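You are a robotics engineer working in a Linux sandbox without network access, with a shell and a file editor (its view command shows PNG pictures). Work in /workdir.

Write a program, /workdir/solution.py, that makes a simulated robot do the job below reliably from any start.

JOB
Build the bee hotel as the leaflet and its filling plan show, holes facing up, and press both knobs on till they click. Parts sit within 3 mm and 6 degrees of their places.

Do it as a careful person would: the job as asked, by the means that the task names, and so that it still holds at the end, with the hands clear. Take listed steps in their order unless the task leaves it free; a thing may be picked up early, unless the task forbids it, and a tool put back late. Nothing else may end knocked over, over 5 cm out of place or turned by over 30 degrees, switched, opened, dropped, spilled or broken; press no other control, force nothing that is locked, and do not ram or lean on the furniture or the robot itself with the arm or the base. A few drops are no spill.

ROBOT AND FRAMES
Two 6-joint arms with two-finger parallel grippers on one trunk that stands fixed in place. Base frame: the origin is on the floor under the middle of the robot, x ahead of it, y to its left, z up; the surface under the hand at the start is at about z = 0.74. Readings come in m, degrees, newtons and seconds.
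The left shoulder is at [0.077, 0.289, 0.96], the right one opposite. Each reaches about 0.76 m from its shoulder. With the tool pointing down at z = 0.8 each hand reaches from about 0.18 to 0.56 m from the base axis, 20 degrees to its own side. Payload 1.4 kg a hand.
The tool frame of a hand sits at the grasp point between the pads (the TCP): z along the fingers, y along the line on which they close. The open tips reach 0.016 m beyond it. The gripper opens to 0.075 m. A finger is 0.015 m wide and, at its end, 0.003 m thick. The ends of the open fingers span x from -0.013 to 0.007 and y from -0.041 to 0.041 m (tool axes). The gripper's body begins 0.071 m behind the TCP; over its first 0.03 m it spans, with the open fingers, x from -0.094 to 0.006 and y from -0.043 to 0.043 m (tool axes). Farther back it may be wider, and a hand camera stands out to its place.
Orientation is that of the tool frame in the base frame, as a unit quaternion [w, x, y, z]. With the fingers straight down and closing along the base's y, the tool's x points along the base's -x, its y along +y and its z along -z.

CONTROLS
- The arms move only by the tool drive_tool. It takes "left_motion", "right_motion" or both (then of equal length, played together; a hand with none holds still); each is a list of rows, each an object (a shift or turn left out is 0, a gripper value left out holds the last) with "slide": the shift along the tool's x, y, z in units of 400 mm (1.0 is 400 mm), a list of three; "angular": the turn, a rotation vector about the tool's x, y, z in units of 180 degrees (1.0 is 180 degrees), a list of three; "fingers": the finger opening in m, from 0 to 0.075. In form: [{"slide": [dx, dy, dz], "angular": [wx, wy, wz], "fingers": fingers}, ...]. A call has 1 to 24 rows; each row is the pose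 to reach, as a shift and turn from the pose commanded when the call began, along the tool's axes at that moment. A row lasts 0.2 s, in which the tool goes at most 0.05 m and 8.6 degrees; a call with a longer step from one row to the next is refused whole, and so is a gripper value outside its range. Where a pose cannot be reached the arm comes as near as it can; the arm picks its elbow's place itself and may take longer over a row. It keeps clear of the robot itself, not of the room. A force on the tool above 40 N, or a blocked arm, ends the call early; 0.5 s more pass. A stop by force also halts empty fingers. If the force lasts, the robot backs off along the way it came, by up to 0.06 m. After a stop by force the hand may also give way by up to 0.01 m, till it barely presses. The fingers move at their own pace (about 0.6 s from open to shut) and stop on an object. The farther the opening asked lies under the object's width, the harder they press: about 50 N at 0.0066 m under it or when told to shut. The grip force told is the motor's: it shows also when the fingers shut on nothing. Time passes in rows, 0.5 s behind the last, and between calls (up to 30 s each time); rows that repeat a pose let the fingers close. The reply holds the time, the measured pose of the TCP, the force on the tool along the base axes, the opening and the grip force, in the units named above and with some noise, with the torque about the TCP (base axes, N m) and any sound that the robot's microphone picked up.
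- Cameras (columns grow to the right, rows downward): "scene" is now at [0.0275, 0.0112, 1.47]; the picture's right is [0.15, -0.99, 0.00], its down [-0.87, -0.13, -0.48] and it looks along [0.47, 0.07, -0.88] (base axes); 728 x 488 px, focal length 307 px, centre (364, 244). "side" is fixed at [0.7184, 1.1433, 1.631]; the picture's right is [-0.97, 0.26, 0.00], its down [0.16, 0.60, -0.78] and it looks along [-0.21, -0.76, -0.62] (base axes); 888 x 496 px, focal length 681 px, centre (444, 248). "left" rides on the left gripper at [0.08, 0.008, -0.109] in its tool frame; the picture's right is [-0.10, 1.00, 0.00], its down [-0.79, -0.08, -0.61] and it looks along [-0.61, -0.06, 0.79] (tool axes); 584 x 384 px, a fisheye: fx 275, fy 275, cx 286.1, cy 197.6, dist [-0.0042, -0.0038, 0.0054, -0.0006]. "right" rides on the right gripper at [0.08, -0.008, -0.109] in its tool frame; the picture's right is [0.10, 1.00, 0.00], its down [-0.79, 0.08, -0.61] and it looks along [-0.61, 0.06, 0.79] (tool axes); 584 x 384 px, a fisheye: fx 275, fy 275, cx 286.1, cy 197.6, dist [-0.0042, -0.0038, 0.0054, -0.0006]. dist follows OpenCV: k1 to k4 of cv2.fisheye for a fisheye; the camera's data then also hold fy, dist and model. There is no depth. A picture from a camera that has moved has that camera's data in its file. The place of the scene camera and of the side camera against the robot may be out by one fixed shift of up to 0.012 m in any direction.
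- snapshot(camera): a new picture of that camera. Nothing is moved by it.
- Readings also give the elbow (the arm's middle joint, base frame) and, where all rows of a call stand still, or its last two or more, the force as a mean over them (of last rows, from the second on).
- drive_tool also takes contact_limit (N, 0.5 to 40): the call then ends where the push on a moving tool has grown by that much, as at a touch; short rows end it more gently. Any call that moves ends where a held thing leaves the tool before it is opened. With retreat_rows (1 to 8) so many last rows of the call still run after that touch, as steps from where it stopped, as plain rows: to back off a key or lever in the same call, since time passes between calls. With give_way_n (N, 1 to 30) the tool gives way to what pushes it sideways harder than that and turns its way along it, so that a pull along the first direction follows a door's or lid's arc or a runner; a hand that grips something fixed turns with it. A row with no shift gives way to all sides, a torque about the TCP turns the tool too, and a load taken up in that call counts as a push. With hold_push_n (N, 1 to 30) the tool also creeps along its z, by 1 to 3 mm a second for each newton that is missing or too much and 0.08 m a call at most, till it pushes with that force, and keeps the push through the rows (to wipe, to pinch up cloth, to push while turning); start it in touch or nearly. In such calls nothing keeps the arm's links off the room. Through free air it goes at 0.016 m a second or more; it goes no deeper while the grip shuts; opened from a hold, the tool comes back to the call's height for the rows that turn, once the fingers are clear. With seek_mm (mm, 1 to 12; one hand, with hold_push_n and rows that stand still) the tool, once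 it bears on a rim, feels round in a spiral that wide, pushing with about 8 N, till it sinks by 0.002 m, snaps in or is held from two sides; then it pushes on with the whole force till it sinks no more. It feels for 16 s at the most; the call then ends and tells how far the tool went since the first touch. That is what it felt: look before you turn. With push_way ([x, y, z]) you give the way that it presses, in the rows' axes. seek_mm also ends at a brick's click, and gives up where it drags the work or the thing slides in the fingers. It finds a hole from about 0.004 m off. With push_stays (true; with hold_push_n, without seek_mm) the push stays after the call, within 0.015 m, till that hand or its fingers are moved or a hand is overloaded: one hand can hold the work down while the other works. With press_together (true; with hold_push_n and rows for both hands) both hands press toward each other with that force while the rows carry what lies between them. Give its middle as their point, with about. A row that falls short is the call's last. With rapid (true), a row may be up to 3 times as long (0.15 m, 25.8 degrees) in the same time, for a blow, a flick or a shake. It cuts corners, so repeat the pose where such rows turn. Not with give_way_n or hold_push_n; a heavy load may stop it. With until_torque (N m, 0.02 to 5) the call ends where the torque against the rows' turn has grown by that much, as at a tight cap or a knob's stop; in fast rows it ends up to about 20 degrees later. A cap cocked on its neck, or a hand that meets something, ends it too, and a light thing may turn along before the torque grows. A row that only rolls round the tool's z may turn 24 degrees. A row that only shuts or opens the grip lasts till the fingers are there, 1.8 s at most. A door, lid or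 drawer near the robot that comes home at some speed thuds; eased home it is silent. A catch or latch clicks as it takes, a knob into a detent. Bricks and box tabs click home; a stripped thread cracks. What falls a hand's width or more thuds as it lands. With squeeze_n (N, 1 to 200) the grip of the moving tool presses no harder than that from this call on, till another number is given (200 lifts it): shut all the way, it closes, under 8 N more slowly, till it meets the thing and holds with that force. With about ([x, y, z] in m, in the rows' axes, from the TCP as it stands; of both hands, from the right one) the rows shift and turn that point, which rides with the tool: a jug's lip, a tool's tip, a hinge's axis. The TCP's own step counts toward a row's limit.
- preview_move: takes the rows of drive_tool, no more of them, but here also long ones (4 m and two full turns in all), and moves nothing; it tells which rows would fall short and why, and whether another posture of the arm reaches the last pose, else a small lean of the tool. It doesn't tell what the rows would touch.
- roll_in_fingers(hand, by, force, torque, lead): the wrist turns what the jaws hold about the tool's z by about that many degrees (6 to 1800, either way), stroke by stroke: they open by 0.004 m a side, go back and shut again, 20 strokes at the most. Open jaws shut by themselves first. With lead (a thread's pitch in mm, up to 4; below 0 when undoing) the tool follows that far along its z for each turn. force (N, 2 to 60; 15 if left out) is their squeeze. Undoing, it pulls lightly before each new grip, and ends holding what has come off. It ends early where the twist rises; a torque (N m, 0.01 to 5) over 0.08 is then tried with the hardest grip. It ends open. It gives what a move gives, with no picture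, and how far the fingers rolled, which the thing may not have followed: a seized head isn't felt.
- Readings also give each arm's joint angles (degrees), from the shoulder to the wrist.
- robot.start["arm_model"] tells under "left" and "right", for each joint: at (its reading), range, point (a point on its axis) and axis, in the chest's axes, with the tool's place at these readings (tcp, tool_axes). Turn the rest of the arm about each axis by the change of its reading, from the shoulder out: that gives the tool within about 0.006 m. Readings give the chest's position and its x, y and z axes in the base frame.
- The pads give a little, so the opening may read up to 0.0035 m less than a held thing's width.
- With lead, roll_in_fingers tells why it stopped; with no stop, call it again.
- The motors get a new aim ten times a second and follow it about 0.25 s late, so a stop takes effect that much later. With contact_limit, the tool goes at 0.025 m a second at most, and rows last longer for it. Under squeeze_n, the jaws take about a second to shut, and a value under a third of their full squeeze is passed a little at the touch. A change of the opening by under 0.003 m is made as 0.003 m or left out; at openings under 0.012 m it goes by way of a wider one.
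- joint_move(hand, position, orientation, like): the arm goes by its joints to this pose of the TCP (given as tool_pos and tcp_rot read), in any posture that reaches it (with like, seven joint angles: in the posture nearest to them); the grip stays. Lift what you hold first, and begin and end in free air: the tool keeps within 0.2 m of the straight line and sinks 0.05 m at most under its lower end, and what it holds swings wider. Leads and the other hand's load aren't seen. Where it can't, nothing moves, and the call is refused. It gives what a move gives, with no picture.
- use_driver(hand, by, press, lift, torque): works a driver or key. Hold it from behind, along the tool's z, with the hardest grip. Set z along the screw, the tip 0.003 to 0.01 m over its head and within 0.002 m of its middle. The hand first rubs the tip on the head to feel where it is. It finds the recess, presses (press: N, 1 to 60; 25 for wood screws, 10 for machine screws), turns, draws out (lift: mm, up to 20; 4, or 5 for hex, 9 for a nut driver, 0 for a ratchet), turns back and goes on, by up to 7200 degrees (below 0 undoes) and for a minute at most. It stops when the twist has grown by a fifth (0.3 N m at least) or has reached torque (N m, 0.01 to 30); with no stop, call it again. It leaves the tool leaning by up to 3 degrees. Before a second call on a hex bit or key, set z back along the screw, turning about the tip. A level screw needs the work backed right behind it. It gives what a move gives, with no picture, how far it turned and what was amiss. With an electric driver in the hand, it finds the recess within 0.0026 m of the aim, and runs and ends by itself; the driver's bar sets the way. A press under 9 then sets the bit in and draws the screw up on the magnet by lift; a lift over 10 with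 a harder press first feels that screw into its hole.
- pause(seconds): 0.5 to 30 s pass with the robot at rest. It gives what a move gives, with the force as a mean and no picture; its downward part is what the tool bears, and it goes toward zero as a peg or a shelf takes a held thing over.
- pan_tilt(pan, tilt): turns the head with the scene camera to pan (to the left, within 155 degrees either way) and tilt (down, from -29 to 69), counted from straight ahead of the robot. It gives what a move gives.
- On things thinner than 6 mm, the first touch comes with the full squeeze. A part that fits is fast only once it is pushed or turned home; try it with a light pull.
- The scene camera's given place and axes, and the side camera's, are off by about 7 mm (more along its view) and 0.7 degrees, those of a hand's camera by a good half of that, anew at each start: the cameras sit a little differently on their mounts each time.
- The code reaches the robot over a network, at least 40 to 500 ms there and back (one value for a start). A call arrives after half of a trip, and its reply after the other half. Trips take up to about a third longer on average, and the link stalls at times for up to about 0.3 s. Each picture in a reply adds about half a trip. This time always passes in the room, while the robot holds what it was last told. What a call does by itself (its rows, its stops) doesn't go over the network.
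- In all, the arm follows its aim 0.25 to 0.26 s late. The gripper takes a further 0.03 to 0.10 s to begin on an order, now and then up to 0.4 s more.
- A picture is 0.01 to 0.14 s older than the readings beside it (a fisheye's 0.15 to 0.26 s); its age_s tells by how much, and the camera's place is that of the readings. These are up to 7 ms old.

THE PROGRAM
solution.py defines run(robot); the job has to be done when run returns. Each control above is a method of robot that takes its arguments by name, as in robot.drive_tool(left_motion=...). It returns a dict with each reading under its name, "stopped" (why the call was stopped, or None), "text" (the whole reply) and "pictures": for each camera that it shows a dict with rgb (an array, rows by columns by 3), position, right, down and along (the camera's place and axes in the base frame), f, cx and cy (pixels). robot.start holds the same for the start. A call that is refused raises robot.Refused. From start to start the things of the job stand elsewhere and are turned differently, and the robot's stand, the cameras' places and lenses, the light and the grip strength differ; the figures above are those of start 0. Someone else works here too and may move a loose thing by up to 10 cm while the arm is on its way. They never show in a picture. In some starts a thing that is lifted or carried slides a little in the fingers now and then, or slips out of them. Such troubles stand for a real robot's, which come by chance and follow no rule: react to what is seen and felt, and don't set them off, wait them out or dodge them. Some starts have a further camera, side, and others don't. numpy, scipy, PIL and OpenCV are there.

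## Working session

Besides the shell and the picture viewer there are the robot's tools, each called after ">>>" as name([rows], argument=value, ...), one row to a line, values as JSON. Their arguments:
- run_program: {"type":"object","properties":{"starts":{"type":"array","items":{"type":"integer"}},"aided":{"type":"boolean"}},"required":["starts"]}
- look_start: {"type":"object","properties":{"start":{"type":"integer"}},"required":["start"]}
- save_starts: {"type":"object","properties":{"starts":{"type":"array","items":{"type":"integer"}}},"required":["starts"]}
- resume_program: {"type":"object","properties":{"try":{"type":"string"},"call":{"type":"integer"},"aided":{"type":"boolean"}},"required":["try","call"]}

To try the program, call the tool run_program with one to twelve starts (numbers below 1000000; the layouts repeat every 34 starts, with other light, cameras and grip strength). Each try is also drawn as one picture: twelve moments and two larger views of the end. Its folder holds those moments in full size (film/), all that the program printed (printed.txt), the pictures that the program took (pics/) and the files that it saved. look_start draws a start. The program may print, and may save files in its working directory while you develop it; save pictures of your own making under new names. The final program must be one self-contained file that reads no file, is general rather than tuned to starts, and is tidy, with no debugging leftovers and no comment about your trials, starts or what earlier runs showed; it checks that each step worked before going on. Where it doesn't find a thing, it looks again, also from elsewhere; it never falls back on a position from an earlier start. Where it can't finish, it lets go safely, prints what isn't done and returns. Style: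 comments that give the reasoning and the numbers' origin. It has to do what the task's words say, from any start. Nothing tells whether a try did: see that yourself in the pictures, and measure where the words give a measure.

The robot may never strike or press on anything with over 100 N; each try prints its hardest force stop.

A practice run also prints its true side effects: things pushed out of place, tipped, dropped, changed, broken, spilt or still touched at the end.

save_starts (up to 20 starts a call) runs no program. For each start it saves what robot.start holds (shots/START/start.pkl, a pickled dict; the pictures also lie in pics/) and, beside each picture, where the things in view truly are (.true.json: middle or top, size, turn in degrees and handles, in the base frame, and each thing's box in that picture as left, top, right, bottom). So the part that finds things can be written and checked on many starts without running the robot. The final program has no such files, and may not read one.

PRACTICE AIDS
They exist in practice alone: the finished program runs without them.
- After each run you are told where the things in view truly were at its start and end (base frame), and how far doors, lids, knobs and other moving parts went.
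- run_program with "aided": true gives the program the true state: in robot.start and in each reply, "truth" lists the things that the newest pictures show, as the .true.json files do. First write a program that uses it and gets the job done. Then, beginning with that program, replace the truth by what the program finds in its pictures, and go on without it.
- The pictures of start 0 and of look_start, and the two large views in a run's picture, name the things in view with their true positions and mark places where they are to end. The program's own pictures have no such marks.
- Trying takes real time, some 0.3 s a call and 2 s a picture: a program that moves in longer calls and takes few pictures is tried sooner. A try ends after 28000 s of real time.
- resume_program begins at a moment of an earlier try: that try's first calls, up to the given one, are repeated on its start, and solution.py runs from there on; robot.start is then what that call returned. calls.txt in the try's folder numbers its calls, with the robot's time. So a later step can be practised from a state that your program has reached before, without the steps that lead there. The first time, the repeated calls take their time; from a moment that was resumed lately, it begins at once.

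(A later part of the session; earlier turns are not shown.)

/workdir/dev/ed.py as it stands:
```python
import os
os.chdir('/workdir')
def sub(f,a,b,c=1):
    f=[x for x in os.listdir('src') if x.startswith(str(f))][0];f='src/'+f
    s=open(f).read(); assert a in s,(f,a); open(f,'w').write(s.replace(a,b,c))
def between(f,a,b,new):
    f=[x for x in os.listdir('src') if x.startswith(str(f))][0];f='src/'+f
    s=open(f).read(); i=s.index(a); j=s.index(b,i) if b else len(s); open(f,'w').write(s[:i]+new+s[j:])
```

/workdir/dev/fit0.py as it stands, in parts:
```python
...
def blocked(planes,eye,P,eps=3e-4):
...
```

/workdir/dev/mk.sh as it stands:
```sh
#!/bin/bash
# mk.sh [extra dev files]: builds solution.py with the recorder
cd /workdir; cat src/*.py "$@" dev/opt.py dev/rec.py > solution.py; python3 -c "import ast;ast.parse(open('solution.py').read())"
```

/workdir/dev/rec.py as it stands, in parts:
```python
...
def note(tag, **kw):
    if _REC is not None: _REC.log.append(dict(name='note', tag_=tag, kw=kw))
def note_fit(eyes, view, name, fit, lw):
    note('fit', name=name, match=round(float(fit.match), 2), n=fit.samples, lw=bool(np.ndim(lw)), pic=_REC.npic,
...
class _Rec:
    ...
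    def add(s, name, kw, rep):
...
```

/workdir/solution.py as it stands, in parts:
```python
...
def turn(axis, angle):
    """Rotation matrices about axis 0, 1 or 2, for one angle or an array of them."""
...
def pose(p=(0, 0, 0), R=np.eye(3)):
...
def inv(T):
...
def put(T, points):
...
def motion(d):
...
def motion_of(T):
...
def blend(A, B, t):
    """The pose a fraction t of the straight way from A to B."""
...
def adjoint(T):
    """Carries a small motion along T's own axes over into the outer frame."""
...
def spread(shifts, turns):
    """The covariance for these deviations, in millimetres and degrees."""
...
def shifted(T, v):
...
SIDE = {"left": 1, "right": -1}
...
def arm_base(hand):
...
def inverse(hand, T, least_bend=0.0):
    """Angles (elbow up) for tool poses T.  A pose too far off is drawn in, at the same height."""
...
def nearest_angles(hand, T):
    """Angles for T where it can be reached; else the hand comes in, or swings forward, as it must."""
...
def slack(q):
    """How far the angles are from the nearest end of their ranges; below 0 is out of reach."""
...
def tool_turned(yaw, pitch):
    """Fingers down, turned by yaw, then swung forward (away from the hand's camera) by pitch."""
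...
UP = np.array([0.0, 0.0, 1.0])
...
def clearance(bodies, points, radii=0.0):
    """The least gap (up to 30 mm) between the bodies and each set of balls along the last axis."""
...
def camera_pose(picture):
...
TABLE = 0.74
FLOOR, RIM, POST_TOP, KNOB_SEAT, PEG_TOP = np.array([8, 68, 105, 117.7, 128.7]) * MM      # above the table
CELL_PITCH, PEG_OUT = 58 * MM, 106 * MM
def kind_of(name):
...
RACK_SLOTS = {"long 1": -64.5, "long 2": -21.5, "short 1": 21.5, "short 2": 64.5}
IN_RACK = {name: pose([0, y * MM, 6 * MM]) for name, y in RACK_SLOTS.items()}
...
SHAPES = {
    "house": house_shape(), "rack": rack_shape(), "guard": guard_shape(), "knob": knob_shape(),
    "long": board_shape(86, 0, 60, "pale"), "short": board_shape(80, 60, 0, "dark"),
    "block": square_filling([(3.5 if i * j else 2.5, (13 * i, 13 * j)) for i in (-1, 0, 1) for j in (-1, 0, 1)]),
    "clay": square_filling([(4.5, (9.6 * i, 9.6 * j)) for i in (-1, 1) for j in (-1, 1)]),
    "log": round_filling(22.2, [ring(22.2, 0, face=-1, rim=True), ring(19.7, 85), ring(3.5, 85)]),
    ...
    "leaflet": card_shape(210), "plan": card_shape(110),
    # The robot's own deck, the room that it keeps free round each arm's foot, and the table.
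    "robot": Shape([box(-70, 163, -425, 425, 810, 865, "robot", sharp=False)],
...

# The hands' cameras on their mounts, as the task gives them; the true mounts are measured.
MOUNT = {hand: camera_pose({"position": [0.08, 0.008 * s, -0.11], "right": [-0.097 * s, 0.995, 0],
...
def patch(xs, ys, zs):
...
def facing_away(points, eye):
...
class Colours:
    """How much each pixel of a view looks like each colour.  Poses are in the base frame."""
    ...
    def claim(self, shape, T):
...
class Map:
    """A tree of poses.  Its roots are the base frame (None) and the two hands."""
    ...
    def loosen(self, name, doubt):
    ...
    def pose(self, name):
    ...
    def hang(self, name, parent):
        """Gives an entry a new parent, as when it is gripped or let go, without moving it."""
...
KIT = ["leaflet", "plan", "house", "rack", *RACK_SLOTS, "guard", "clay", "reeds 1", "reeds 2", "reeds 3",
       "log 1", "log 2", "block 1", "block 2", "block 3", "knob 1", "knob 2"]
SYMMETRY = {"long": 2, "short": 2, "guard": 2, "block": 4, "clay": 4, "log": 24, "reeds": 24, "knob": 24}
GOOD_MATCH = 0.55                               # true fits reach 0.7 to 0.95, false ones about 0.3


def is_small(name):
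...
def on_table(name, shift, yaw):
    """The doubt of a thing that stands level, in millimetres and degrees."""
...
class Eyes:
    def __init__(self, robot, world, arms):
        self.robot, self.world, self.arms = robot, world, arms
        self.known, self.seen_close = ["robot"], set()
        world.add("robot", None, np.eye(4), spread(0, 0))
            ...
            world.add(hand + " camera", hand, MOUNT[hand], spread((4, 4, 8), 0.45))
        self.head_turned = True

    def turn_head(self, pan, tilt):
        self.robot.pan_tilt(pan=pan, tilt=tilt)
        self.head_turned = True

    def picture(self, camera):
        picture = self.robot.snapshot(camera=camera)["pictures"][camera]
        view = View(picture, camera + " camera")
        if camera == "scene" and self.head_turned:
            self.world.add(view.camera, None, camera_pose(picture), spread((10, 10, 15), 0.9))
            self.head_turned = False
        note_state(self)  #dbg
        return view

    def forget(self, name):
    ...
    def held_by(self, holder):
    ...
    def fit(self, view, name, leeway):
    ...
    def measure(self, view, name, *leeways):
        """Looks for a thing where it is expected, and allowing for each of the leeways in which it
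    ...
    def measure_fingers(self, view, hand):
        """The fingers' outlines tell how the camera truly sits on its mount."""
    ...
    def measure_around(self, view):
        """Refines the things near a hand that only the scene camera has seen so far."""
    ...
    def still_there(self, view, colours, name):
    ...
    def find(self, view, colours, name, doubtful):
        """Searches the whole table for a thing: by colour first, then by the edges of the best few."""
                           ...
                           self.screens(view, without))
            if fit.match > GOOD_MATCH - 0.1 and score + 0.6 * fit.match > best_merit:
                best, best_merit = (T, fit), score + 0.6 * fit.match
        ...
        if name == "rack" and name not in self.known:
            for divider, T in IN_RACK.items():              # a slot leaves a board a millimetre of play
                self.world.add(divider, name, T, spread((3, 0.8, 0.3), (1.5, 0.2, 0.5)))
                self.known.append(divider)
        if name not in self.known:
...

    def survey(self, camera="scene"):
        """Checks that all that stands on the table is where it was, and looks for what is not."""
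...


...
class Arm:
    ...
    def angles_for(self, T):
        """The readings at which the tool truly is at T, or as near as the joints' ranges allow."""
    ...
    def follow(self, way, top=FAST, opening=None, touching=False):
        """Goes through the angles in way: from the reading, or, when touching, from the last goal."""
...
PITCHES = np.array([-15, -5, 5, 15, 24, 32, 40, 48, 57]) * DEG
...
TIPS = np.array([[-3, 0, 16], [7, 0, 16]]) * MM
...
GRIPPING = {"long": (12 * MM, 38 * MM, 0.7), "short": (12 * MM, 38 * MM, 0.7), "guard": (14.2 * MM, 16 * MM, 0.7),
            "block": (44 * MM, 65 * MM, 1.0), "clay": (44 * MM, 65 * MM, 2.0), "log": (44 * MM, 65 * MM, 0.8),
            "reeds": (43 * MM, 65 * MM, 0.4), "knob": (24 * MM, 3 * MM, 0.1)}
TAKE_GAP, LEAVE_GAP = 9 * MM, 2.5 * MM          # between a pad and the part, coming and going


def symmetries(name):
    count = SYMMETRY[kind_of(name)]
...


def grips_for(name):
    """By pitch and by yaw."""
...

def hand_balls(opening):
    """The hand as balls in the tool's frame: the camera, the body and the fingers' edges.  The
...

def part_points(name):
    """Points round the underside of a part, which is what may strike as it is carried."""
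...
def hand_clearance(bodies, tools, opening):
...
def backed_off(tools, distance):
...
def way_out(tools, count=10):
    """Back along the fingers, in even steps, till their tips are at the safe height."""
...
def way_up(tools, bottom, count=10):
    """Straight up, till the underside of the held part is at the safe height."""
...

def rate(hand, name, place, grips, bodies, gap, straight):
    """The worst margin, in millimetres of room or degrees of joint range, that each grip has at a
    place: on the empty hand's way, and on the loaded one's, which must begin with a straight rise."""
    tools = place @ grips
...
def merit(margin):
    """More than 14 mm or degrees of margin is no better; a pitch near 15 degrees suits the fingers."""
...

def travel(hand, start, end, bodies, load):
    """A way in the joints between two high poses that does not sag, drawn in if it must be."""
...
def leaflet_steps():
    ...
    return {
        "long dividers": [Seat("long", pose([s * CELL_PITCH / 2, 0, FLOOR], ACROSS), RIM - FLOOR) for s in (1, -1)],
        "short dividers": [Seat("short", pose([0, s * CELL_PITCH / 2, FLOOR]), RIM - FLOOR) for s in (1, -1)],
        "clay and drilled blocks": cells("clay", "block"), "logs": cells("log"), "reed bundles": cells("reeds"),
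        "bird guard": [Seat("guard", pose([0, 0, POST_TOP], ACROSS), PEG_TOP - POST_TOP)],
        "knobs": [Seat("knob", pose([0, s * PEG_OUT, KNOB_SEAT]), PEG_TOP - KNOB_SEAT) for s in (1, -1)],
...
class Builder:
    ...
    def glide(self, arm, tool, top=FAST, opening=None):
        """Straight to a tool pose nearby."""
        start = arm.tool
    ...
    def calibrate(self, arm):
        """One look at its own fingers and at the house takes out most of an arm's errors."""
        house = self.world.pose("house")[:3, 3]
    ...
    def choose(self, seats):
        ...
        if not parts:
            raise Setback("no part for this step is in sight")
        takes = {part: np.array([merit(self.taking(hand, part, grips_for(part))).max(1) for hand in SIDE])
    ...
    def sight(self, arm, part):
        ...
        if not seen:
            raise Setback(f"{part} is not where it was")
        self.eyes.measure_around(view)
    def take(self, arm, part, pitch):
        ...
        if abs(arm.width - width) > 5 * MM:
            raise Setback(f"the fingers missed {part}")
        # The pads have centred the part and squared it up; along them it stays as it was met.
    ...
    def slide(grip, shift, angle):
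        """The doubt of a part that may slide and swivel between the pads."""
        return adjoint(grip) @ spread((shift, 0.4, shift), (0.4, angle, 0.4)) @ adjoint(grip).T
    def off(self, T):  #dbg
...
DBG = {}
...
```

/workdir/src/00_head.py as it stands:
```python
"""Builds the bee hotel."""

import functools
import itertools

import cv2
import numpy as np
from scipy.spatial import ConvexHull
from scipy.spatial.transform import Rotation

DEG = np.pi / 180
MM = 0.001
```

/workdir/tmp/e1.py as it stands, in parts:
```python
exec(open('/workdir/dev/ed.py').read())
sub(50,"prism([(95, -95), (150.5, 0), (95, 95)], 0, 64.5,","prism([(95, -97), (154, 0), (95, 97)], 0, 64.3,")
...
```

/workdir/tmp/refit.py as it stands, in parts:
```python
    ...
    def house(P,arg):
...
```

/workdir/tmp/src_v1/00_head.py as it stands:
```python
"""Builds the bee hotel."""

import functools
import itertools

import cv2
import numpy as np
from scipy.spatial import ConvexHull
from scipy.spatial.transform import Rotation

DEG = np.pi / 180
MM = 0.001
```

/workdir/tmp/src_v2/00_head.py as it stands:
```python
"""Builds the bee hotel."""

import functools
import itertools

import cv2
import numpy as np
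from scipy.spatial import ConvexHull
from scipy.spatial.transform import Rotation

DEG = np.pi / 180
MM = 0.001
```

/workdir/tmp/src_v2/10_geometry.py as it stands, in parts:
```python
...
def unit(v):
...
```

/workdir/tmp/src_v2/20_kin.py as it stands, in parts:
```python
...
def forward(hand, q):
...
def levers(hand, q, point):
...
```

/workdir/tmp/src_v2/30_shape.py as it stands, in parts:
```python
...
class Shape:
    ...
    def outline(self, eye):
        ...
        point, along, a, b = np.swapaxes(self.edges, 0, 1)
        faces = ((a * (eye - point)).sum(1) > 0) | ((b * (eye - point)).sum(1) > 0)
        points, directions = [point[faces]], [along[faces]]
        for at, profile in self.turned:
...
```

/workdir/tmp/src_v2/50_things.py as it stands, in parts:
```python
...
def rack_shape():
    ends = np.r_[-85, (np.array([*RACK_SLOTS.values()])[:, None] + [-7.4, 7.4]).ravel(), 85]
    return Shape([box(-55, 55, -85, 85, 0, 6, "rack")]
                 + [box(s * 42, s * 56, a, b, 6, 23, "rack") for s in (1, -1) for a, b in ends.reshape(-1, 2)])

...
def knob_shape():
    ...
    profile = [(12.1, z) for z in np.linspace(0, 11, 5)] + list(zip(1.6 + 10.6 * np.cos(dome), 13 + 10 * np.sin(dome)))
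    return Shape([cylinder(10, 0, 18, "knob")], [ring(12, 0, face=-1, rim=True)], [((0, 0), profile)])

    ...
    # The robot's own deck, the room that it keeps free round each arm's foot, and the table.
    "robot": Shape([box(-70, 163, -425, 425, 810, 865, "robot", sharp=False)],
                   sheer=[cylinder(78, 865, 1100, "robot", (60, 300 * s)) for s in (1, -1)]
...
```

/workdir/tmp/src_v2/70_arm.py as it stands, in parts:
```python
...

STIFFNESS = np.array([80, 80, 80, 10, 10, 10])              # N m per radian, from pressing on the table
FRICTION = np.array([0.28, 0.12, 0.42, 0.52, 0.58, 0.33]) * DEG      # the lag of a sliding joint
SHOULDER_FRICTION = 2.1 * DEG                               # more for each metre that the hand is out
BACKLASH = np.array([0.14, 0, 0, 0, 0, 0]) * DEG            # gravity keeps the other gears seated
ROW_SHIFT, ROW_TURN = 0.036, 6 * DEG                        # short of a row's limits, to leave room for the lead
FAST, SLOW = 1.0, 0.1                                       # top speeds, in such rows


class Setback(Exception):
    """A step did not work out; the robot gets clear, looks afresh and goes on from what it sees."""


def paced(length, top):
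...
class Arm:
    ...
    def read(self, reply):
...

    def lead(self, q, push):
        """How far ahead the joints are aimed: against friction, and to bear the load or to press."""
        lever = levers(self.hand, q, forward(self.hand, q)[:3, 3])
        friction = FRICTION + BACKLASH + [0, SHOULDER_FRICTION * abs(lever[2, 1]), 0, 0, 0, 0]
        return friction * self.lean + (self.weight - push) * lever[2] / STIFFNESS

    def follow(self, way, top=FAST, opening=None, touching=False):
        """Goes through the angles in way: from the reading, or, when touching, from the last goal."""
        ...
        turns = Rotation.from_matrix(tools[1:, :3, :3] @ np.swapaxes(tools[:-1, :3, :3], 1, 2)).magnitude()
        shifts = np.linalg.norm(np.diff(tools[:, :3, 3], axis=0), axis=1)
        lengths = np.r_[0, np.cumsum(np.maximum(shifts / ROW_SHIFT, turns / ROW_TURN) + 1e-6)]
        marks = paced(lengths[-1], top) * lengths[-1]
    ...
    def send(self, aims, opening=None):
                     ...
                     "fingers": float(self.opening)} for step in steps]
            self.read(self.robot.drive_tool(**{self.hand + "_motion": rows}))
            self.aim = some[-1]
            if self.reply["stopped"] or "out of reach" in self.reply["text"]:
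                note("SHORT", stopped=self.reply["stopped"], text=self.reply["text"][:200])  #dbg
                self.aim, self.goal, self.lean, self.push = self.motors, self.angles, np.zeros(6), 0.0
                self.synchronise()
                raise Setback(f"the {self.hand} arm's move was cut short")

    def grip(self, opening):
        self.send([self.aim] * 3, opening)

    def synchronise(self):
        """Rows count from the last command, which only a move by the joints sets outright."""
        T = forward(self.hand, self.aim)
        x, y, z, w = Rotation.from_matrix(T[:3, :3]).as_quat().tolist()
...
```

View /workdir/tmp/a.png

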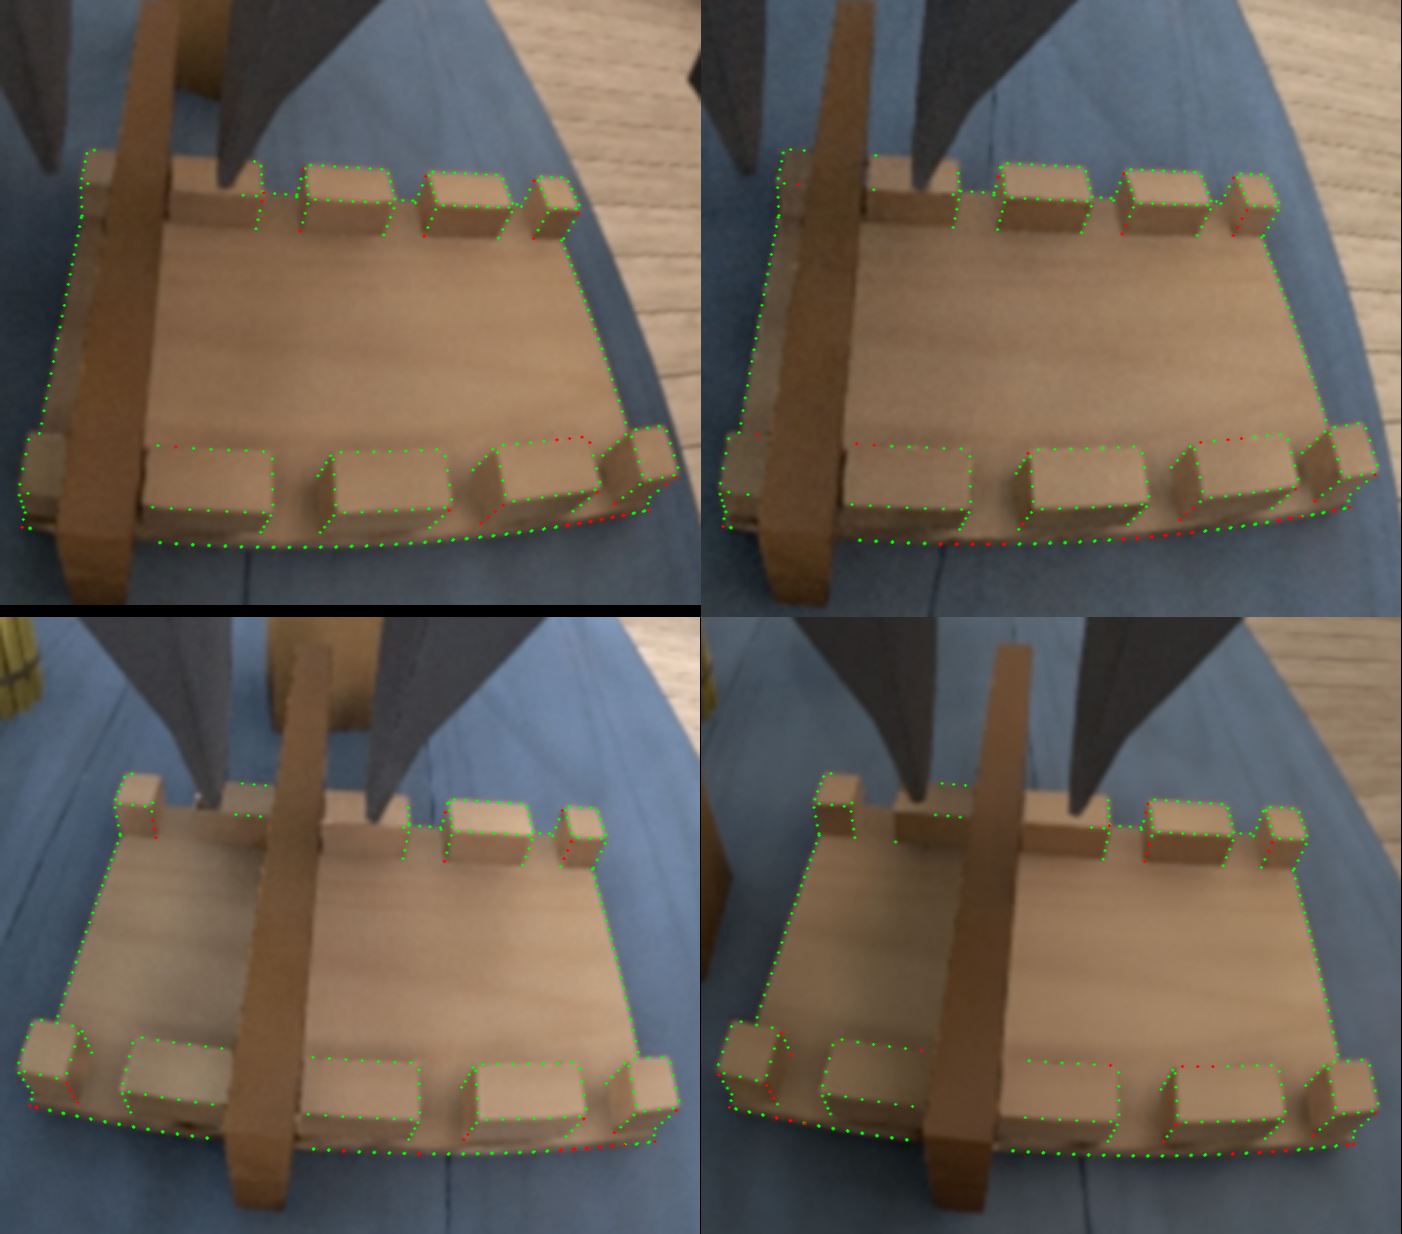

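```bash
cd /workdir && python3 - <<'EOF'
exec(open('dev/ed.py').read())
sub(50,"[-7.4, 7.4]","[-7.3, 7.3]")
sub(50,"box(-55, 55, -85, 85, 0, 6, \"rack\")","box(-60, 60, -85, 85, 0, 6, \"rack\")")
sub(50,"box(s * 42, s * 56,","box(s * 42, s * 58,")
sub(50,"[ring(12, 0, face=-1, rim=True)], [((0, 0), profile)])","[ring(12, 0, face=-1, rim=True)] * 2, [((0, 0), profile)])")
sub(50,'''    return Shape([cylinder(10, 0, 18, "knob")]''','''    # The rim counts twice, since the dome is lost in the fingers' shade.
    return Shape([cylinder(10, 0, 18, "knob")]''')
sub(50,'''box(-70, 163, -425, 425, 810, 865, "robot", sharp=False)''','''box(-70, 161, -425, 425, 810, 865, "robot", sharp=False)''')
sub(30,'''        faces = ((a * (eye - point)).sum(1) > 0) | ((b * (eye - point)).sum(1) > 0)
''','''        facing = np.maximum((a * unit(eye - point)).sum(1), (b * unit(eye - point)).sum(1))
        faces = facing > 0.27 * (a == b).all(1)         # marks on a face seen at under 16 degrees run together
''')
between(70,'STIFFNESS =','class Setback','''STIFFNESS = np.array([80, 80, 80, 10, 10, 10])              # N m per radian, from pressing on the table
# From the lag of the readings behind the commands.  The second and third rows are for each metre
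# of lever that the hand has on the joint.
FRICTION = np.array([0.25, 0.05, 0.38, 0.46, 0.42, 0.32]) * DEG
LOADED_FRICTION = np.array([0, 1.94, 0, 1.02, 0, 0]) * DEG
SAG = np.array([0, 0.52, 0, 0.88, 0, 0]) * DEG
BACKLASH = np.array([0.14, 0, 0, 0, 0, 0]) * DEG            # gravity keeps the other gears seated
ROW_SHIFT, ROW_TURN = 0.036, 6 * DEG                        # short of a row's limits, to leave room for the lead
FAST, STEADY, SLOW, CREEP = 1.0, 0.45, 0.1, 0.05            # top speeds, in such rows


''')
between(70,'    def lead(self','    def follow','''    def lead(self, q, push):
        """How far ahead the joints are aimed: against friction, and to bear the load or to press."""
        lever = levers(self.hand, q, forward(self.hand, q)[:3, 3])[2]
        friction = FRICTION + BACKLASH + LOADED_FRICTION * abs(lever)
        return friction * self.lean + (SAG + (self.weight - push) / STIFFNESS) * lever

''')
sub(70,'''        shifts = np.linalg.norm(np.diff(tools[:, :3, 3], axis=0), axis=1)
''','''        turns = np.maximum(turns, abs(np.diff(way, axis=0)).max(1))
        shifts = np.linalg.norm(np.diff(tools[:, :3, 3], axis=0), axis=1)
''')
between(70,'            self.read(self.robot.drive_tool','    def grip(self','''            try:
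                self.read(self.robot.drive_tool(**{self.hand + "_motion": rows}))
                trouble = self.reply["stopped"] or ("out of reach" if "out of reach" in self.reply["text"] else "")
            except self.robot.Refused as refusal:
                trouble = str(refusal)
            self.aim = some[-1]
            if trouble:
                note("SHORT", text=trouble[:90] + str(self.reply.get(self.hand + " hand fell short", "")), _text=self.reply["text"])  #dbg
                self.aim, self.goal, self.lean, self.push = self.motors, self.angles, np.zeros(6), 0.0
                if not self.reply["stopped"]:               # a stop makes the reading the command by itself
                    self.synchronise()
                raise Setback(f"the {self.hand} arm's move was cut short ({trouble.split(';')[0]})")

''')
EOF
python3 - <<'EOF'
import pickle
L=[e for e in pickle.load(open('/workdir/runs/013_start47/log.pkl','rb')) if e['name']!='note']
r=L[49]['rep'];print([k for k in r]);print([l for l in r['text'].splitlines() if 'reach' in l or 'short' in l][0][:400])
L=[e for e in pickle.load(open('/workdir/runs/013_start48/log.pkl','rb')) if e['name']!='note']
for i in (26,27,28): print(i,L[i]['name'],L[i]['rep'].get('stopped'),L[i]['rep'].get('right_tool_pos'),L[i]['rep'].get('right_width'))
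EOF
```

```text
['stopped', 'text', 'time', 'left_tool_pos', 'left_tcp_rot', 'left_wrist_force', 'left_torque', 'left_width', 'left_grip_force', 'left_joint angles', 'left_elbow', 'left hand out of reach, approached as far as the arm can', 'right_tool_pos', 'right_tcp_rot', 'right_wrist_force', 'right_torque', 'right_width', 'right_grip_force', 'right_joint angles', 'right_elbow', "left joints allow a turn about the tool's z of", 'chest position', 'chest axes', 'head pan, tilt', 'truth', 'pictures']
left hand out of reach, approached as far as the arm can: row 1 (row 1: the arm would meet the robot's body; short by 0.005 m and 1.0 degrees)
26 drive_tool stopped in row 7 (right hand): the held thing left the tool; the commanded pose is now the measured one [0.334, -0.4113, 0.8713] 0.0
27 joint_move None [0.3341, -0.4112, 0.8714] 0.0
28 snapshot None None None
```

```bash
cd /workdir && python3 - <<'EOF'
exec(open('dev/ed.py').read())
# ---- shapes
between(50,'''    # The robot's own deck''','# The hands\' cameras','''    "robot": Shape([box(-70, 156, -425, 425, 810, 865, "deck", sharp=False)],
                   sheer=[box(0, 1000, -900, 900, 700, 740, "table", sharp=False)]),
}
# The room that the arms keep free round the deck and round their own feet, by preview_move.
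KEPT_CLEAR = Shape([box(-70, 161, -425, 425, 810, 865, "deck", sharp=False)]
                   + [cylinder(76, 865, 1100, "foot", (60, 300 * s)) for s in (1, -1)])

''')
# ---- planning
between(80,'TAKE_GAP, LEAVE_GAP','def symmetries','''LEAVE_GAP = 2.5 * MM                            # between a pad and the part that it lets go


''')
sub(80,'''def hand_balls(opening):''','''def approaches_for(name):
    """Ways to meet a part: (shift of the grip, gap at each pad, the most margin that it can have).

    Where room is short the fingers open less.  A board that stands close to the robot's deck is
    also met 8 mm higher and leaning by 6 degrees, which its slot in the rack allows.
    """
    ways = [(np.eye(4), 9 * MM, 14), (np.eye(4), 4.5 * MM, 4.5)]
    if kind_of(name) in ("long", "short"):
        ways += [(pose(UP * 60 * MM, turn(0, s * 6 * DEG)) @ pose(-UP * 52 * MM), 4.5 * MM, 4) for s in (1, -1)]
    return ways


def hand_balls(opening):''')
between(80,'def rate(','def travel(','''def merit(margins):
    """The worth of each pitch at its best yaw.  More than 14 mm or degrees of margin is no better,
    and a pitch near 15 degrees suits the fingers."""
    return np.minimum(margins, 14).max(-1) - 0.03 * abs(PITCHES / DEG - 15)


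''')
sub(80,'def travel(hand,','def route(hand,')
# ---- eyes
sub(65,'''        self.head_turned = True

    def turn_head(self, pan, tilt):
        self.robot.pan_tilt(pan=pan, tilt=tilt)
        self.head_turned = True

''','''
''')
sub(65,'''        if camera == "scene" and self.head_turned:
            self.world.add(view.camera, None, camera_pose(picture), spread((10, 10, 15), 0.9))
            self.head_turned = False
''','''        if view.camera not in self.world.slot:
            self.world.add(view.camera, None, camera_pose(picture), spread((10, 10, 15), 0.9))
''')
sub(65,'''    def __init__(self, robot, world, arms):
        self.robot, self.world, self.arms = robot, world, arms
''','''    def __init__(self, robot, world):
        self.robot, self.world, self.arms = robot, world, {}
''')
sub(65,"if fit.match > GOOD_MATCH - 0.1 and","if fit.match > GOOD_MATCH and")
sub(65,'''                self.world.add(divider, name, T, spread((3, 0.8, 0.3), (1.5, 0.2, 0.5)))
''','''                self.world.add(divider, name, T, SLOT_PLAY)
''')
sub(65,"            for divider, T in IN_RACK.items():              # a slot leaves a board a millimetre of play\n","            for divider, T in IN_RACK.items():\n")
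sub(65,'''false ones about 0.3
''','''false ones about 0.3
SLOT_PLAY = spread((3, 0.8, 0.3), (1.5, 0.2, 0.5))          # of a board in the rack
''')
between(65,'    def survey(self',None,'''    def find_in_rack(self, view, colours, name):
        """A board that slips from the fingers may fall back into a slot."""
        if name not in RACK_SLOTS or "rack" not in self.known:
            return False
        taken = [self.world.local[board][1, 3] for board in self.held_by("rack")]
        for T in sorted(IN_RACK.values(), key=lambda T: abs(T - IN_RACK[name]).max()):
            self.world.add(name, "rack", T, 4 * SLOT_PLAY)
            if all(abs(T[1, 3] - y) > 20 * MM for y in taken) and self.still_there(view, colours, name):
                self.known.append(name)
                return True
        return False

    def survey(self, camera):
        """Looks for all that is not on the map.  The scene camera, which has the whole table in
        view while the arms are parked, also checks that the rest is still where it was."""
        view = self.picture(camera)
        colours = Colours(view, self.world.pose(view.camera))
        doubtful = [name for name in KIT if name not in self.known or (
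            camera == "scene" and not self.world.parent[name] and not self.still_there(view, colours, name))]
        for name in KIT:
            if name not in doubtful and self.world.parent[name] not in doubtful:
                colours.claim(SHAPES[kind_of(name)], self.world.pose(name))
        for name in list(doubtful):
            if (name in self.held_by("rack") or name not in self.known and self.find_in_rack(view, colours, name)
                    or self.find(view, colours, name, doubtful)):
                doubtful.remove(name)
                colours.camera = self.world.pose(view.camera)
                for part in (name, *self.held_by(name)):
                    colours.claim(SHAPES[kind_of(part)], self.world.pose(part))
        if doubtful: note("missing", text=str(doubtful))  #dbg


''')
EOF
cat > src/82_hand.py <<'EOF'
# ---------------------------------------------------------------------------------------------
# A hand: an arm with its camera and the map.  Only one hand is over the table at a time.
# ---------------------------------------------------------------------------------------------

PARK = np.array([100, -10, 5, -10, 0, 0]) * DEG             # swung out to the side, off the table


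def sliding(grip, shift, angle):
    """The doubt of a part that may slide and swivel between the pads."""
    return adjoint(grip) @ spread((shift, 0.4, shift), (0.4, angle, 0.4)) @ adjoint(grip).T


class Hand(Arm):
    def __init__(self, robot, hand, eyes):
        super().__init__(robot, hand, eyes.world)
        self.eyes, eyes.arms[hand] = eyes, self

    @property
    def part(self):
        return next(iter(self.eyes.held_by(self.hand)), None)

    # -- Moves in free air

    def travel(self, angles, opening=None):
        load = put(self.world.local[self.part], part_points(self.part)) if self.part else TIPS
        zero = self.world.zero[self.hand]
        way = route(self.hand, self.angles + zero, angles + zero, self.eyes.bodies([self.part]), load)
        self.follow(way[1:] - zero, opening=opening)

    def glide(self, tool, top=FAST):
        """Straight to a tool pose nearby."""
        self.follow(self.angles_for(np.array([blend(self.tool, tool, t) for t in np.linspace(0, 1, 9)[1:]])), top)

    def rise(self):
        way = way_up(self.tool, self.world.pose(self.part)[2, 3]) if self.part else way_out(self.tool)
        self.follow(self.angles_for(way[1:]), STEADY)

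    def park(self):
        parked = PARK * [SIDE[self.hand], 1, 1, 1, 1, 1]
        if abs(self.angles - parked).max() > 5 * DEG:
            self.travel(parked)
        if not self.in_step:
            self.synchronise()

    def face(self, point):
        """Holds the camera high, toward a point on the table."""
        way = (point - arm_base(self.hand)) * [1, 1, 0]
        at = arm_base(self.hand) + unit(way) * np.clip(np.linalg.norm(way) - 0.08, 0.3, 0.45)
        self.travel(self.angles_for(pose(at, tool_turned(np.arctan2(way[1], way[0]), 20 * DEG))), 0.075)

    def calibrate(self):
        """One look at its own fingers and at the house takes out most of an arm's errors."""
        self.face(self.world.pose("house")[:3, 3])
        view = self.eyes.picture(self.hand)
        self.eyes.measure_fingers(view, self.hand)
        if not self.eyes.measure(view, "house"):
            raise Setback(f"the {self.hand} hand does not see the house")
        self.eyes.measure_around(view)

    # -- Rating grips

    def joint_room(self, tools):
        return slack(inverse(self.hand, tools) - self.world.zero[self.hand]) / DEG

    def free_room(self, tools, opening, bodies):
        """In millimetres.  The robot keeps clear of itself by its readings, errors and all."""
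        as_read = forward(self.hand, self.angles_for(tools))
        return np.minimum(hand_clearance(bodies, tools, opening),
                          hand_clearance([(KEPT_CLEAR, np.eye(4))], as_read, opening)) / MM

    def rate(self, name, place, grips, gap, straight):
        """The worst margin, in millimetres of room or degrees of joint range, that each grip has at a
        place: on the empty hand's way, and on the loaded one's, which must begin with a straight rise."""
        tools, bodies = place @ grips, self.eyes.bodies([name])
        margins = np.minimum(self.joint_room(tools), self.joint_room(shifted(tools, UP * straight)))
        some = margins > 0
        if some.any():
            width = GRIPPING[kind_of(name)][0]
            empty = forward(self.hand, nearest_angles(self.hand, way_out(tools[some])))
            loaded = forward(self.hand, nearest_angles(self.hand, way_up(tools[some], place[2, 3])))
            room = np.minimum(self.free_room(empty, width + 2 * gap, bodies), self.free_room(loaded, width, bodies))
            parts = loaded @ inv(grips[some])[:, None]
            risen = parts[..., 2, 3] > place[2, 3] + straight + 10 * MM
            room = np.where(risen, np.minimum(room, clearance(bodies, put(parts, part_points(name))) / MM + 4), room)
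            margins[some] = np.minimum(margins[some], room.min(-1))
        return margins

    def taking(self, name, place, grips):
        """Margins by approach and by grip.  The tighter approaches are rated only if needed."""
        margins = []
        for shift, gap, most in approaches_for(name):
            if not margins or 0 < self.joint_room(place @ grips).max() and np.max(margins) < most:
                margins.append(np.minimum(self.rate(name, place @ shift, grips, gap, 25 * MM), most))
        return np.array(margins)

    # -- Taking and letting go

    def sight(self, part):
        view = self.eyes.picture(self.hand)
        if self.world.parent[part] == "rack":
            self.eyes.measure(view, "rack", on_table("rack", 8, 4))
        if not self.eyes.measure(view, part, on_table(part, 10, 20 if is_small(part) else 5)):
            self.eyes.forget(part)
            raise Setback(f"{part} is not where it was")
        self.eyes.measure_around(view)

    def take(self, part, pitch):
        width, _, weight = GRIPPING[kind_of(part)]
        margins = self.taking(part, self.world.pose(part), grips_for(part)[pitch])
        approach, yaw = np.unravel_index(margins.argmax(), margins.shape)
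        (shift, gap, _), grip = approaches_for(part)[approach], grips_for(part)[pitch, yaw]
        if approach: note("approach", n=approach, margin=margins.max())  #dbg

        def target():
            return self.world.pose(part) @ shift @ grip

        self.travel(self.angles_for(way_out(target())[-1]), width + 2 * gap)
        self.sight(part)
        self.glide(backed_off(target(), 36 * MM))
        self.sight(part)
        self.glide(target(), SLOW)
        self.grip(0)
        note("grip", part=part, width=self.width / MM, off=off(inv(target()) @ self.tool))  #dbg
        if abs(self.width - width) > 5 * MM:
            self.eyes.forget(part)
            self.grip(min(max(self.width, width) + 2 * gap, 0.075))
            raise Setback(f"the fingers missed {part}")
        # The pads have centred the part and squared it up; along them it stays as it was met.
        missed = motion_of(self.world.between(self.hand, part)[0] @ grip) * [1, 0, 1, 0, 1, 0]
        self.world.add(part, self.hand, motion(missed) @ inv(grip), sliding(grip, 2, 2))
        self.weight = weight
        self.rise()

    def check_grip(self):
        """Strikes a part from the map if the fingers have shut where it was."""
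        if self.part and self.width < GRIPPING[kind_of(self.part)][0] - 5 * MM:
            self.eyes.forget(self.part)
            self.weight = 0.0
        return self.part is not None

    def let_go(self, holder, T, doubt):
        self.world.add(self.part, holder, T, doubt)
        self.weight = 0.0
        self.grip(self.width + 2 * LEAVE_GAP + 1.5 * MM)    # the pads spring back by that much
        self.rise()


EOF
cat > src/86_insert.py <<'EOF'
# ---------------------------------------------------------------------------------------------
# Putting a part in.  The gaps, 0.7 to 1.2 mm a side, are no wider than the arm's errors, so a
# part goes in leaning: its lowest corner dips well inside the opening, is swept into the
# opening's corner, and the part is stood up as it sinks.  The arm's springs take up the rest.
# ---------------------------------------------------------------------------------------------

# For each kind: the leading corner, and keys of the way in.  A key is the corner's shift from its
# place (x, y, and z from where it meets the rim; mm), the lean toward x and y, and the yaw.
# The sweeps overshoot by 4 to 6 mm, which presses with about 1 N; the house slides at 3 N.
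STRAIGHT_IN = (0, 0), [(0, 0, 10, 0, 0, 0), (0, 0, -5, 0, 0, 0)]
CORNER_FIRST = [(-3.7, -3.7, 9, 7, 7, 0), (-3.7, -3.7, -5, 7, 7, 0), (4, 4, -8, 7, 7, 0), (3, 3, -13, 4, 4, 0),
                (1, 1, -20, 0, 0, 0)]
ENTRIES = {
    # One end finds its groove; the other is lowered over the middle of its own, and swung home.
    "long": ((86, 6), [(-2.5, -4.5, 10, 2.7, 22, 0), (-2.5, -4.5, -3, 2.7, 22, 0), (6, 5, -5, 2.7, 22, 1.2),
                       (6, 2, -5, 0.7, 22, 1.2), (4, 2, -5.5, 0, 22, -0.7), (2, 1, -9, 0, 10, -0.2),
                       (0, 0, -18, 0, 0, 0)]),
    # One end slides down the wall, which leads the notches over the long dividers one by one.
    "short": ((80, 0), [(-3, 0, 10, 5, 0, 0), (-3, 0, -3, 5, 0, 0), (5, 0, -5, 5, 0, 0), (4, 0, -18, 5, 0, 0),
                        (1, 0, -22, 0, 0, 0)]),
    "block": ((22, 22), CORNER_FIRST), "clay": ((22, 22), CORNER_FIRST),
    "log": ((15.6, 15.6), CORNER_FIRST), "reeds": ((15.2, 15.2), CORNER_FIRST),
    "guard": STRAIGHT_IN, "knob": STRAIGHT_IN,              # the pegs' rounded tops lead them
}
PRESSES = (4, 8, 12, 15, 19, 24, 30)                        # newtons; push fits take up to 30


class Seat:
    """A place for a part: its pose on a holder (None is the table), and how far over that the part
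    first meets anything."""

    def __init__(self, kind, T, entry=0.0, holder="house"):
        self.kind, self.pose, self.entry, self.holder, self.filled = kind, T, entry, holder, False

    def margins(self, hand, name, grips):
        return hand.rate(name, hand.world.pose(self.holder) @ self.pose, grips, LEAVE_GAP, self.entry + 8 * MM)


class Insertion:
    """Brings the part in a hand's fingers into a seat and lets it go there."""

    def __init__(self, hand, seat):
        self.hand, self.seat, self.part = hand, seat, hand.part
        self.eyes, self.world = hand.eyes, hand.world
        self.corner, self.keys = ENTRIES[seat.kind] if seat.holder else STRAIGHT_IN
        self.spin, self.sides, self.key = np.eye(4), (1, 1), np.zeros(6)

    def place(self):
        return self.world.pose(self.seat.holder) @ self.seat.pose

    def grip(self):
        return inv(self.world.local[self.part])

    def tools(self, keys):
        """Tool poses for keys, mirrored so that the corner on the chosen sides leads."""
        sx, sy = self.sides
        keys = np.asarray(keys, float) * [sx, sy, 1, sx, sy, sx * sy]
        corner = np.r_[np.multiply(self.corner, self.sides), 0] * MM
        x, y, yaw = np.moveaxis(keys[..., 3:] * DEG, -1, 0)
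        part = pose(corner + keys[..., :3] * MM + UP * self.seat.entry, turn(2, yaw) @ turn(1, x) @ turn(0, -y))
        return self.place() @ part @ pose(-corner) @ self.spin @ self.grip()

    def room(self, sides):
        self.sides, bodies = sides, self.eyes.bodies([self.part])
        tools = self.tools(self.keys)
        return min(self.hand.joint_room(tools).min(), self.hand.free_room(tools, self.hand.width, bodies).min())

    def height(self):
        """Of the part over the rim, in millimetres."""
        note("at", part=self.part, off=off(inv(self.place()) @ self.world.pose(self.part) @ inv(self.spin)), force=self.hand.reply[self.hand.hand + "_wrist_force"])  #dbg
        return (self.world.pose(self.part)[2, 3] - self.place()[2, 3] - self.seat.entry) / MM

    def look(self):
        """Measures the part in the fingers and the house in one picture.  False if the house has moved."""
        view = self.eyes.picture(self.hand.hand)
        self.eyes.measure(view, self.part, sliding(self.grip(), 5, 6), sliding(self.grip(), 10, 14))
        if not self.seat.holder or self.eyes.measure(view, "house", on_table("house", 8, 4)):
            return True
        self.eyes.find(view, Colours(view, self.world.pose(view.camera)), "house", ["house"])
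        return False

    def lead_through(self, keys, top):
        keys = np.vstack([self.key, keys])
        steps = np.vstack([np.linspace(a, b, 6)[1:] for a, b in zip(keys, keys[1:])])
        self.hand.follow(self.hand.angles_for(self.tools(steps)), top, touching=True)
        self.key = keys[-1]

    def hover(self, attempt):
        """Goes to the first key.  Each attempt leads with another corner, as far as there is room."""
        turns = symmetries(self.part)
        margins = self.seat.margins(self.hand, self.part, turns @ self.grip())
        if margins.max() < -2:
            raise Setback(f"this grip on {self.part} does not suit its place")
        self.spin = turns[margins.argmax()]
        upright = self.place() @ self.spin @ self.grip()
        self.hand.travel(self.hand.angles_for(way_up(upright, self.place()[2, 3])[-1]))
        if not self.look():
            return False
        rooms = {sides: self.room(sides) for sides in itertools.product((1, -1), repeat=2)}
        fitting = [sides for sides in sorted(rooms, key=rooms.get, reverse=True)
                   if rooms[sides] >= min(3, max(rooms.values()))]
        self.sides, self.key = fitting[attempt % len(fitting)], np.array(self.keys[0])
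        note("hover", sides=self.sides, room=rooms[self.sides])  #dbg
        self.hand.glide(self.tools(self.key), STEADY)
        return self.look()

    def jiggle(self, height, radius):
        """Two circles with a little twist, leaning on whatever is in the way with under 2 N."""
        note("wiggle")  #dbg
        angle = np.linspace(0, 4 * np.pi, 17)
        size = radius * np.minimum(1, np.minimum(angle, angle[::-1]))
        self.lead_through(np.c_[size * np.cos(angle), size * np.sin(angle), np.full(17, height - 4.5),
                                np.zeros((17, 2)), 0.2 * size * np.sin(1.5 * angle)], SLOW)

    def enter(self):
        """True once the part is down; a knob need only be over its peg, since it is pressed later."""
        floor = -self.seat.entry / MM
        down = -2.5 if self.seat.kind == "knob" and self.seat.holder else floor + 2.5
        self.height()  #dbg
        self.lead_through(self.keys[1:], CREEP)
        radii = [4.5, 7]
        while (height := self.height()) > down:
            if height < self.key[2] + 3:                    # it has followed so far
                self.lead_through([[0, 0, max(height - 20, floor - 4), 0, 0, 0]], SLOW)
            elif height < min(floor + 7, -12):              # nothing is there to stop it but the floor
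                break
            elif radii:
                self.jiggle(height, radii.pop(0))
            else:
                return False
        return True

    def press_home(self):
        """Presses harder and harder till the click is heard."""
        self.hand.sounds = ""
        try:
            self.lead_through([[0, 0, -self.seat.entry / MM, 0, 0, 0]], CREEP)
            for push in PRESSES:
                if "snap" not in self.hand.sounds:
                    self.hand.press(push)
                    self.height()  #dbg
            self.hand.press(0)
        except Setback:                                     # a hard push may end as "blocked"
            if not self.hand.check_grip():
                raise
        return "snap" in self.hand.sounds

    def release(self):
        """Lets go, and checks from above that the part sits within the task's 3 mm and 6 degrees."""
        seat, seated = self.seat, self.seat.pose @ self.spin
        self.hand.let_go(seat.holder, seated, spread(1, 1) if seat.holder else on_table(self.part, 2, 2))
        view = self.eyes.picture(self.hand.hand)
        if seat.holder:
            self.eyes.measure(view, "house", on_table("house", 8, 4))
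        self.eyes.measure(view, self.part, spread((2, 2, 10), 3))
        error = motion_of(inv(seated) @ self.world.local[self.part])
        note("placed", part=self.part, off=off(motion(error)))  #dbg
        return np.linalg.norm(error[:3]) < 3.5 * MM and np.linalg.norm(error[3:]) < 6 * DEG

    def carry_out(self):
        for attempt in range(4):
            entered = self.hover(attempt) and self.enter()
            self.world.loosen("house", spread((1, 1, 0), (0, 0, 0.5)))
            if entered:
                break
            note("retry")  #dbg
            self.hand.rise()
        else:
            raise Setback(f"{self.part} does not go in")
        clicked = self.seat.kind != "knob" or not self.seat.holder or self.press_home()
        self.seat.filled = self.release() and clicked
        if self.seat.holder and not self.seat.filled:
            self.world.hang(self.part, None)                # it counts as loose, and is taken up again
            raise Setback(f"{self.part} is not seated")


EOF
cat > src/90_build.py <<'EOF'
# ---------------------------------------------------------------------------------------------
# The job.
# ---------------------------------------------------------------------------------------------

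# The filling plan: its first row lies under the roof, its first column at the house's +y side.
FILLING_PLAN = [["log", "reeds", "block"], ["reeds", "log", "reeds"], ["block", "clay", "block"]]
ACROSS = turn(2, 90 * DEG)
ENOUGH_MERIT = 3                                # of a grip: twice the error of a slow move
MOST_SETBACKS = 7                               # in one step of the leaflet


def leaflet_steps():
    def cells(*kinds):
        return [Seat(kind, pose([(1 - row) * CELL_PITCH, (1 - column) * CELL_PITCH, FLOOR]), RIM - FLOOR)
                for row, line_of_kinds in enumerate(FILLING_PLAN)
                for column, kind in enumerate(line_of_kinds) if kind in kinds]
    return {
        "long dividers": [Seat("long", pose([s * CELL_PITCH / 2, 0, FLOOR], ACROSS), RIM - FLOOR) for s in (1, -1)],
        "short dividers": [Seat("short", pose([0, s * CELL_PITCH / 2, FLOOR]), RIM - FLOOR) for s in (1, -1)],
        "clay and drilled blocks": cells("clay", "block"), "logs": cells("log"), "reed bundles": cells("reeds"),
        "bird guard": [Seat("guard", pose([0, 0, POST_TOP], ACROSS), PEG_TOP - POST_TOP)],
        "knobs": [Seat("knob", pose([0, s * PEG_OUT, KNOB_SEAT]), PEG_TOP - KNOB_SEAT) for s in (1, -1)],
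    }


class Builder:
    """Merits are arrays by hand and by pitch."""

    def __init__(self, robot):
        self.robot, self.world = robot, Map()
        self.eyes = Eyes(robot, self.world)
        self.hands = [Hand(robot, hand, self.eyes) for hand in SIDE]
        self.uncalibrated = list(self.hands)
        self.steps = leaflet_steps()
        self.tried = collections.defaultdict(lambda: np.zeros((len(SIDE), len(PITCHES))))

    # -- Looking

    def look_for(self, names):
        """Looks from the head, and for what is hidden from there, from the hands."""
        self.eyes.survey("scene")
        for hand in self.hands:
            for y in (0.55, 0.25, -0.05):
                if not set(names) <= set(self.eyes.known):
                    hand.face(np.array([0.42, y * SIDE[hand.hand], TABLE]))
                    self.eyes.survey(hand.hand)
            hand.park()
        if "house" not in self.eyes.known:
            raise Setback("the house is not in sight")

    # -- Choosing

    def take_merits(self, part, place):
        return np.array([merit(hand.taking(part, place, grips_for(part)).max(0)) for hand in self.hands])

    def leave_merits(self, seat):
        merits = np.array([merit(seat.margins(hand, seat.kind, grips_for(seat.kind))) for hand in self.hands])
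        # Beyond a pitch of 28 degrees a knob's 17 N bend the wrist till the arm counts as blocked.
        return merits - (seat.kind == "knob") * np.maximum(PITCHES / DEG - 28, 0)

    def choose(self, seats):
        """Shares the loose parts out among the seats; gives the best pair and its merits at both ends."""
        kinds = [seat.kind for seat in seats]
        parts = [name for name in self.eyes.known if kind_of(name) in kinds and self.world.parent[name] != "house"]
        if not parts:
            raise Setback("no part for this step is in sight")
        takes = {part: self.take_merits(part, self.world.pose(part)) - 2 * self.tried[part] for part in parts}
        leaves = {seat: self.leave_merits(seat) for seat in seats}
        worth = {(part, seat): joint_merit(takes[part], leaves[seat]).max()
                 for part in parts for seat in seats if kind_of(part) == seat.kind}
        sharings = [[pair for pair in zip(parts, order) if pair in worth] for order in itertools.permutations(seats)]
        pairs = max(sharings, key=lambda pairs: sum(100 + max(worth[pair], -10) for pair in pairs))
        part, seat = max(pairs, key=worth.get)
        return part, seat, takes[part], leaves[seat]

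    def stopover(self, part, takes, leaves):
        """A free spot on the table that suits both the first grip and a second one for the seat."""
        base = arm_base(self.hands[takes.max(1).argmax()].hand)
        spots = facing_away(patch(np.arange(270, 520, 25), np.arange(-550, 551, 25), [TABLE / MM]), base)
        footprints = put(spots, np.vstack([part_points(part), [0, 0, 0]]) + UP * 31 * MM)
        things = self.eyes.bodies([part, "robot"])
        room = np.minimum(clearance(things, footprints), clearance(things, footprints - UP * 28 * MM))
        # Best are spots at two thirds of the arm's reach, and near the house.
        detour = (abs(np.linalg.norm((spots[:, :3, 3] - base)[:, :2], axis=1) - 0.42)
                  + 0.3 * np.linalg.norm(spots[:, :3, 3] - self.world.pose("house")[:3, 3], axis=1))
        best = (-np.inf, None, None)
        for T in spots[np.argsort(detour + 20 * (30 * MM - room))[:24]]:
            there = self.take_merits(part, T)
            worth = min(np.minimum(takes, there).max(), np.minimum(there, leaves).max() + 3)
            if worth > best[0]:
                best = worth, Seat(kind_of(part), T, holder=None), there
            if worth > min(9, takes.max() - 1, leaves.max() + 2):
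                break
        return best

    # -- Doing

    def move_one(self, seats):
        """Brings a part to its seat or, if no one grip serves at both ends, to a stopover."""
        part, seat, takes, leaves = self.choose(seats)
        direct, merits = np.minimum(takes, leaves).max(), joint_merit(takes, leaves)
        if direct < min(ENOUGH_MERIT, takes.max() - 2, leaves.max() - 2):
            worth, spot, there = self.stopover(part, takes, leaves)
            if worth > direct + 2:
                seat, merits = spot, joint_merit(takes, there)
        choice = np.unravel_index(merits.argmax(), merits.shape)
        hand = self.hands[choice[0]]
        note("choose", part=part, hand=choice[0], pitch=PITCHES[choice[1]] / DEG, take=takes[choice], leave=leaves[choice], to=seat.holder)  #dbg
        self.tried[part][choice] += 1
        try:
            hand.take(part, choice[1])
            Insertion(hand, seat).carry_out()
        except Setback as setback:
            note("SETBACK", text=str(setback))  #dbg
            self.get_clear(hand, np.where(merits == merits[choice], 14, -99), leaves)
            raise setback
        hand.park()

    def get_clear(self, hand, takes, leaves):
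        """After a setback: lifts the hand, stands what it still holds on a free spot, and parks."""
        for _ in range(3):
            try:
                hand.check_grip()
                hand.rise()
                if hand.part:
                    Insertion(hand, self.stopover(hand.part, takes, leaves)[1]).carry_out()
                return hand.park()
            except Setback as setback:
                print(setback)

    def advance(self, seats):
        """One more turn of looking and doing."""
        for hand in self.hands:
            hand.park()
        if self.uncalibrated:
            self.robot.pan_tilt(pan=0, tilt=60)             # this takes in the whole table
            self.look_for(KIT)
            while self.uncalibrated:
                self.uncalibrated[0].calibrate()
                self.uncalibrated.pop(0).park()
        self.look_for([name for name in KIT if kind_of(name) in (seat.kind for seat in seats)])
        self.move_one(seats)

    def build(self):
        for title, seats in self.steps.items():
            setbacks = 0
            while not all(seat.filled for seat in seats):
                try:
                    self.advance([seat for seat in seats if not seat.filled])
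                except Setback as setback:
                    print(f"{title}: {setback}")
                    setbacks += 1
                    if setbacks == MOST_SETBACKS:
                        return
            if DBG.get("until") == title: return  #dbg


def run(robot):
    builder = Builder(robot)
    builder.build()
    undone = [title for title, seats in builder.steps.items() if not all(seat.filled for seat in seats)]
    print("Not done: " + ", ".join(undone) if undone else "The bee hotel is built and both knobs have clicked.")
EOF
python3 - <<'EOF'
exec(open('/workdir/dev/ed.py').read())
sub(0,'import functools','import collections\nimport functools') if 0 else None
s=open('src/00_head.py').read().replace('import functools','import collections\nimport functools');open('src/00_head.py','w').write(s)
sub(80,'def route(','''def joint_merit(takes, leaves):
    """A grip is as good as its worse end; the better end settles ties."""
    return np.minimum(takes, leaves) + 0.1 * (takes + leaves)


def route(''')
s=open('dev/rec.py').read().replace("def note_fit(","def off(T): return (motion_of(T) / np.r_[[MM] * 3, [DEG] * 3]).round(1)\ndef note_fit(");open('dev/rec.py','w').write(s)
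EOF
dev/mk.sh; python3 -m pyflakes solution.py 2>/dev/null | head
```

```text
(no output)
```

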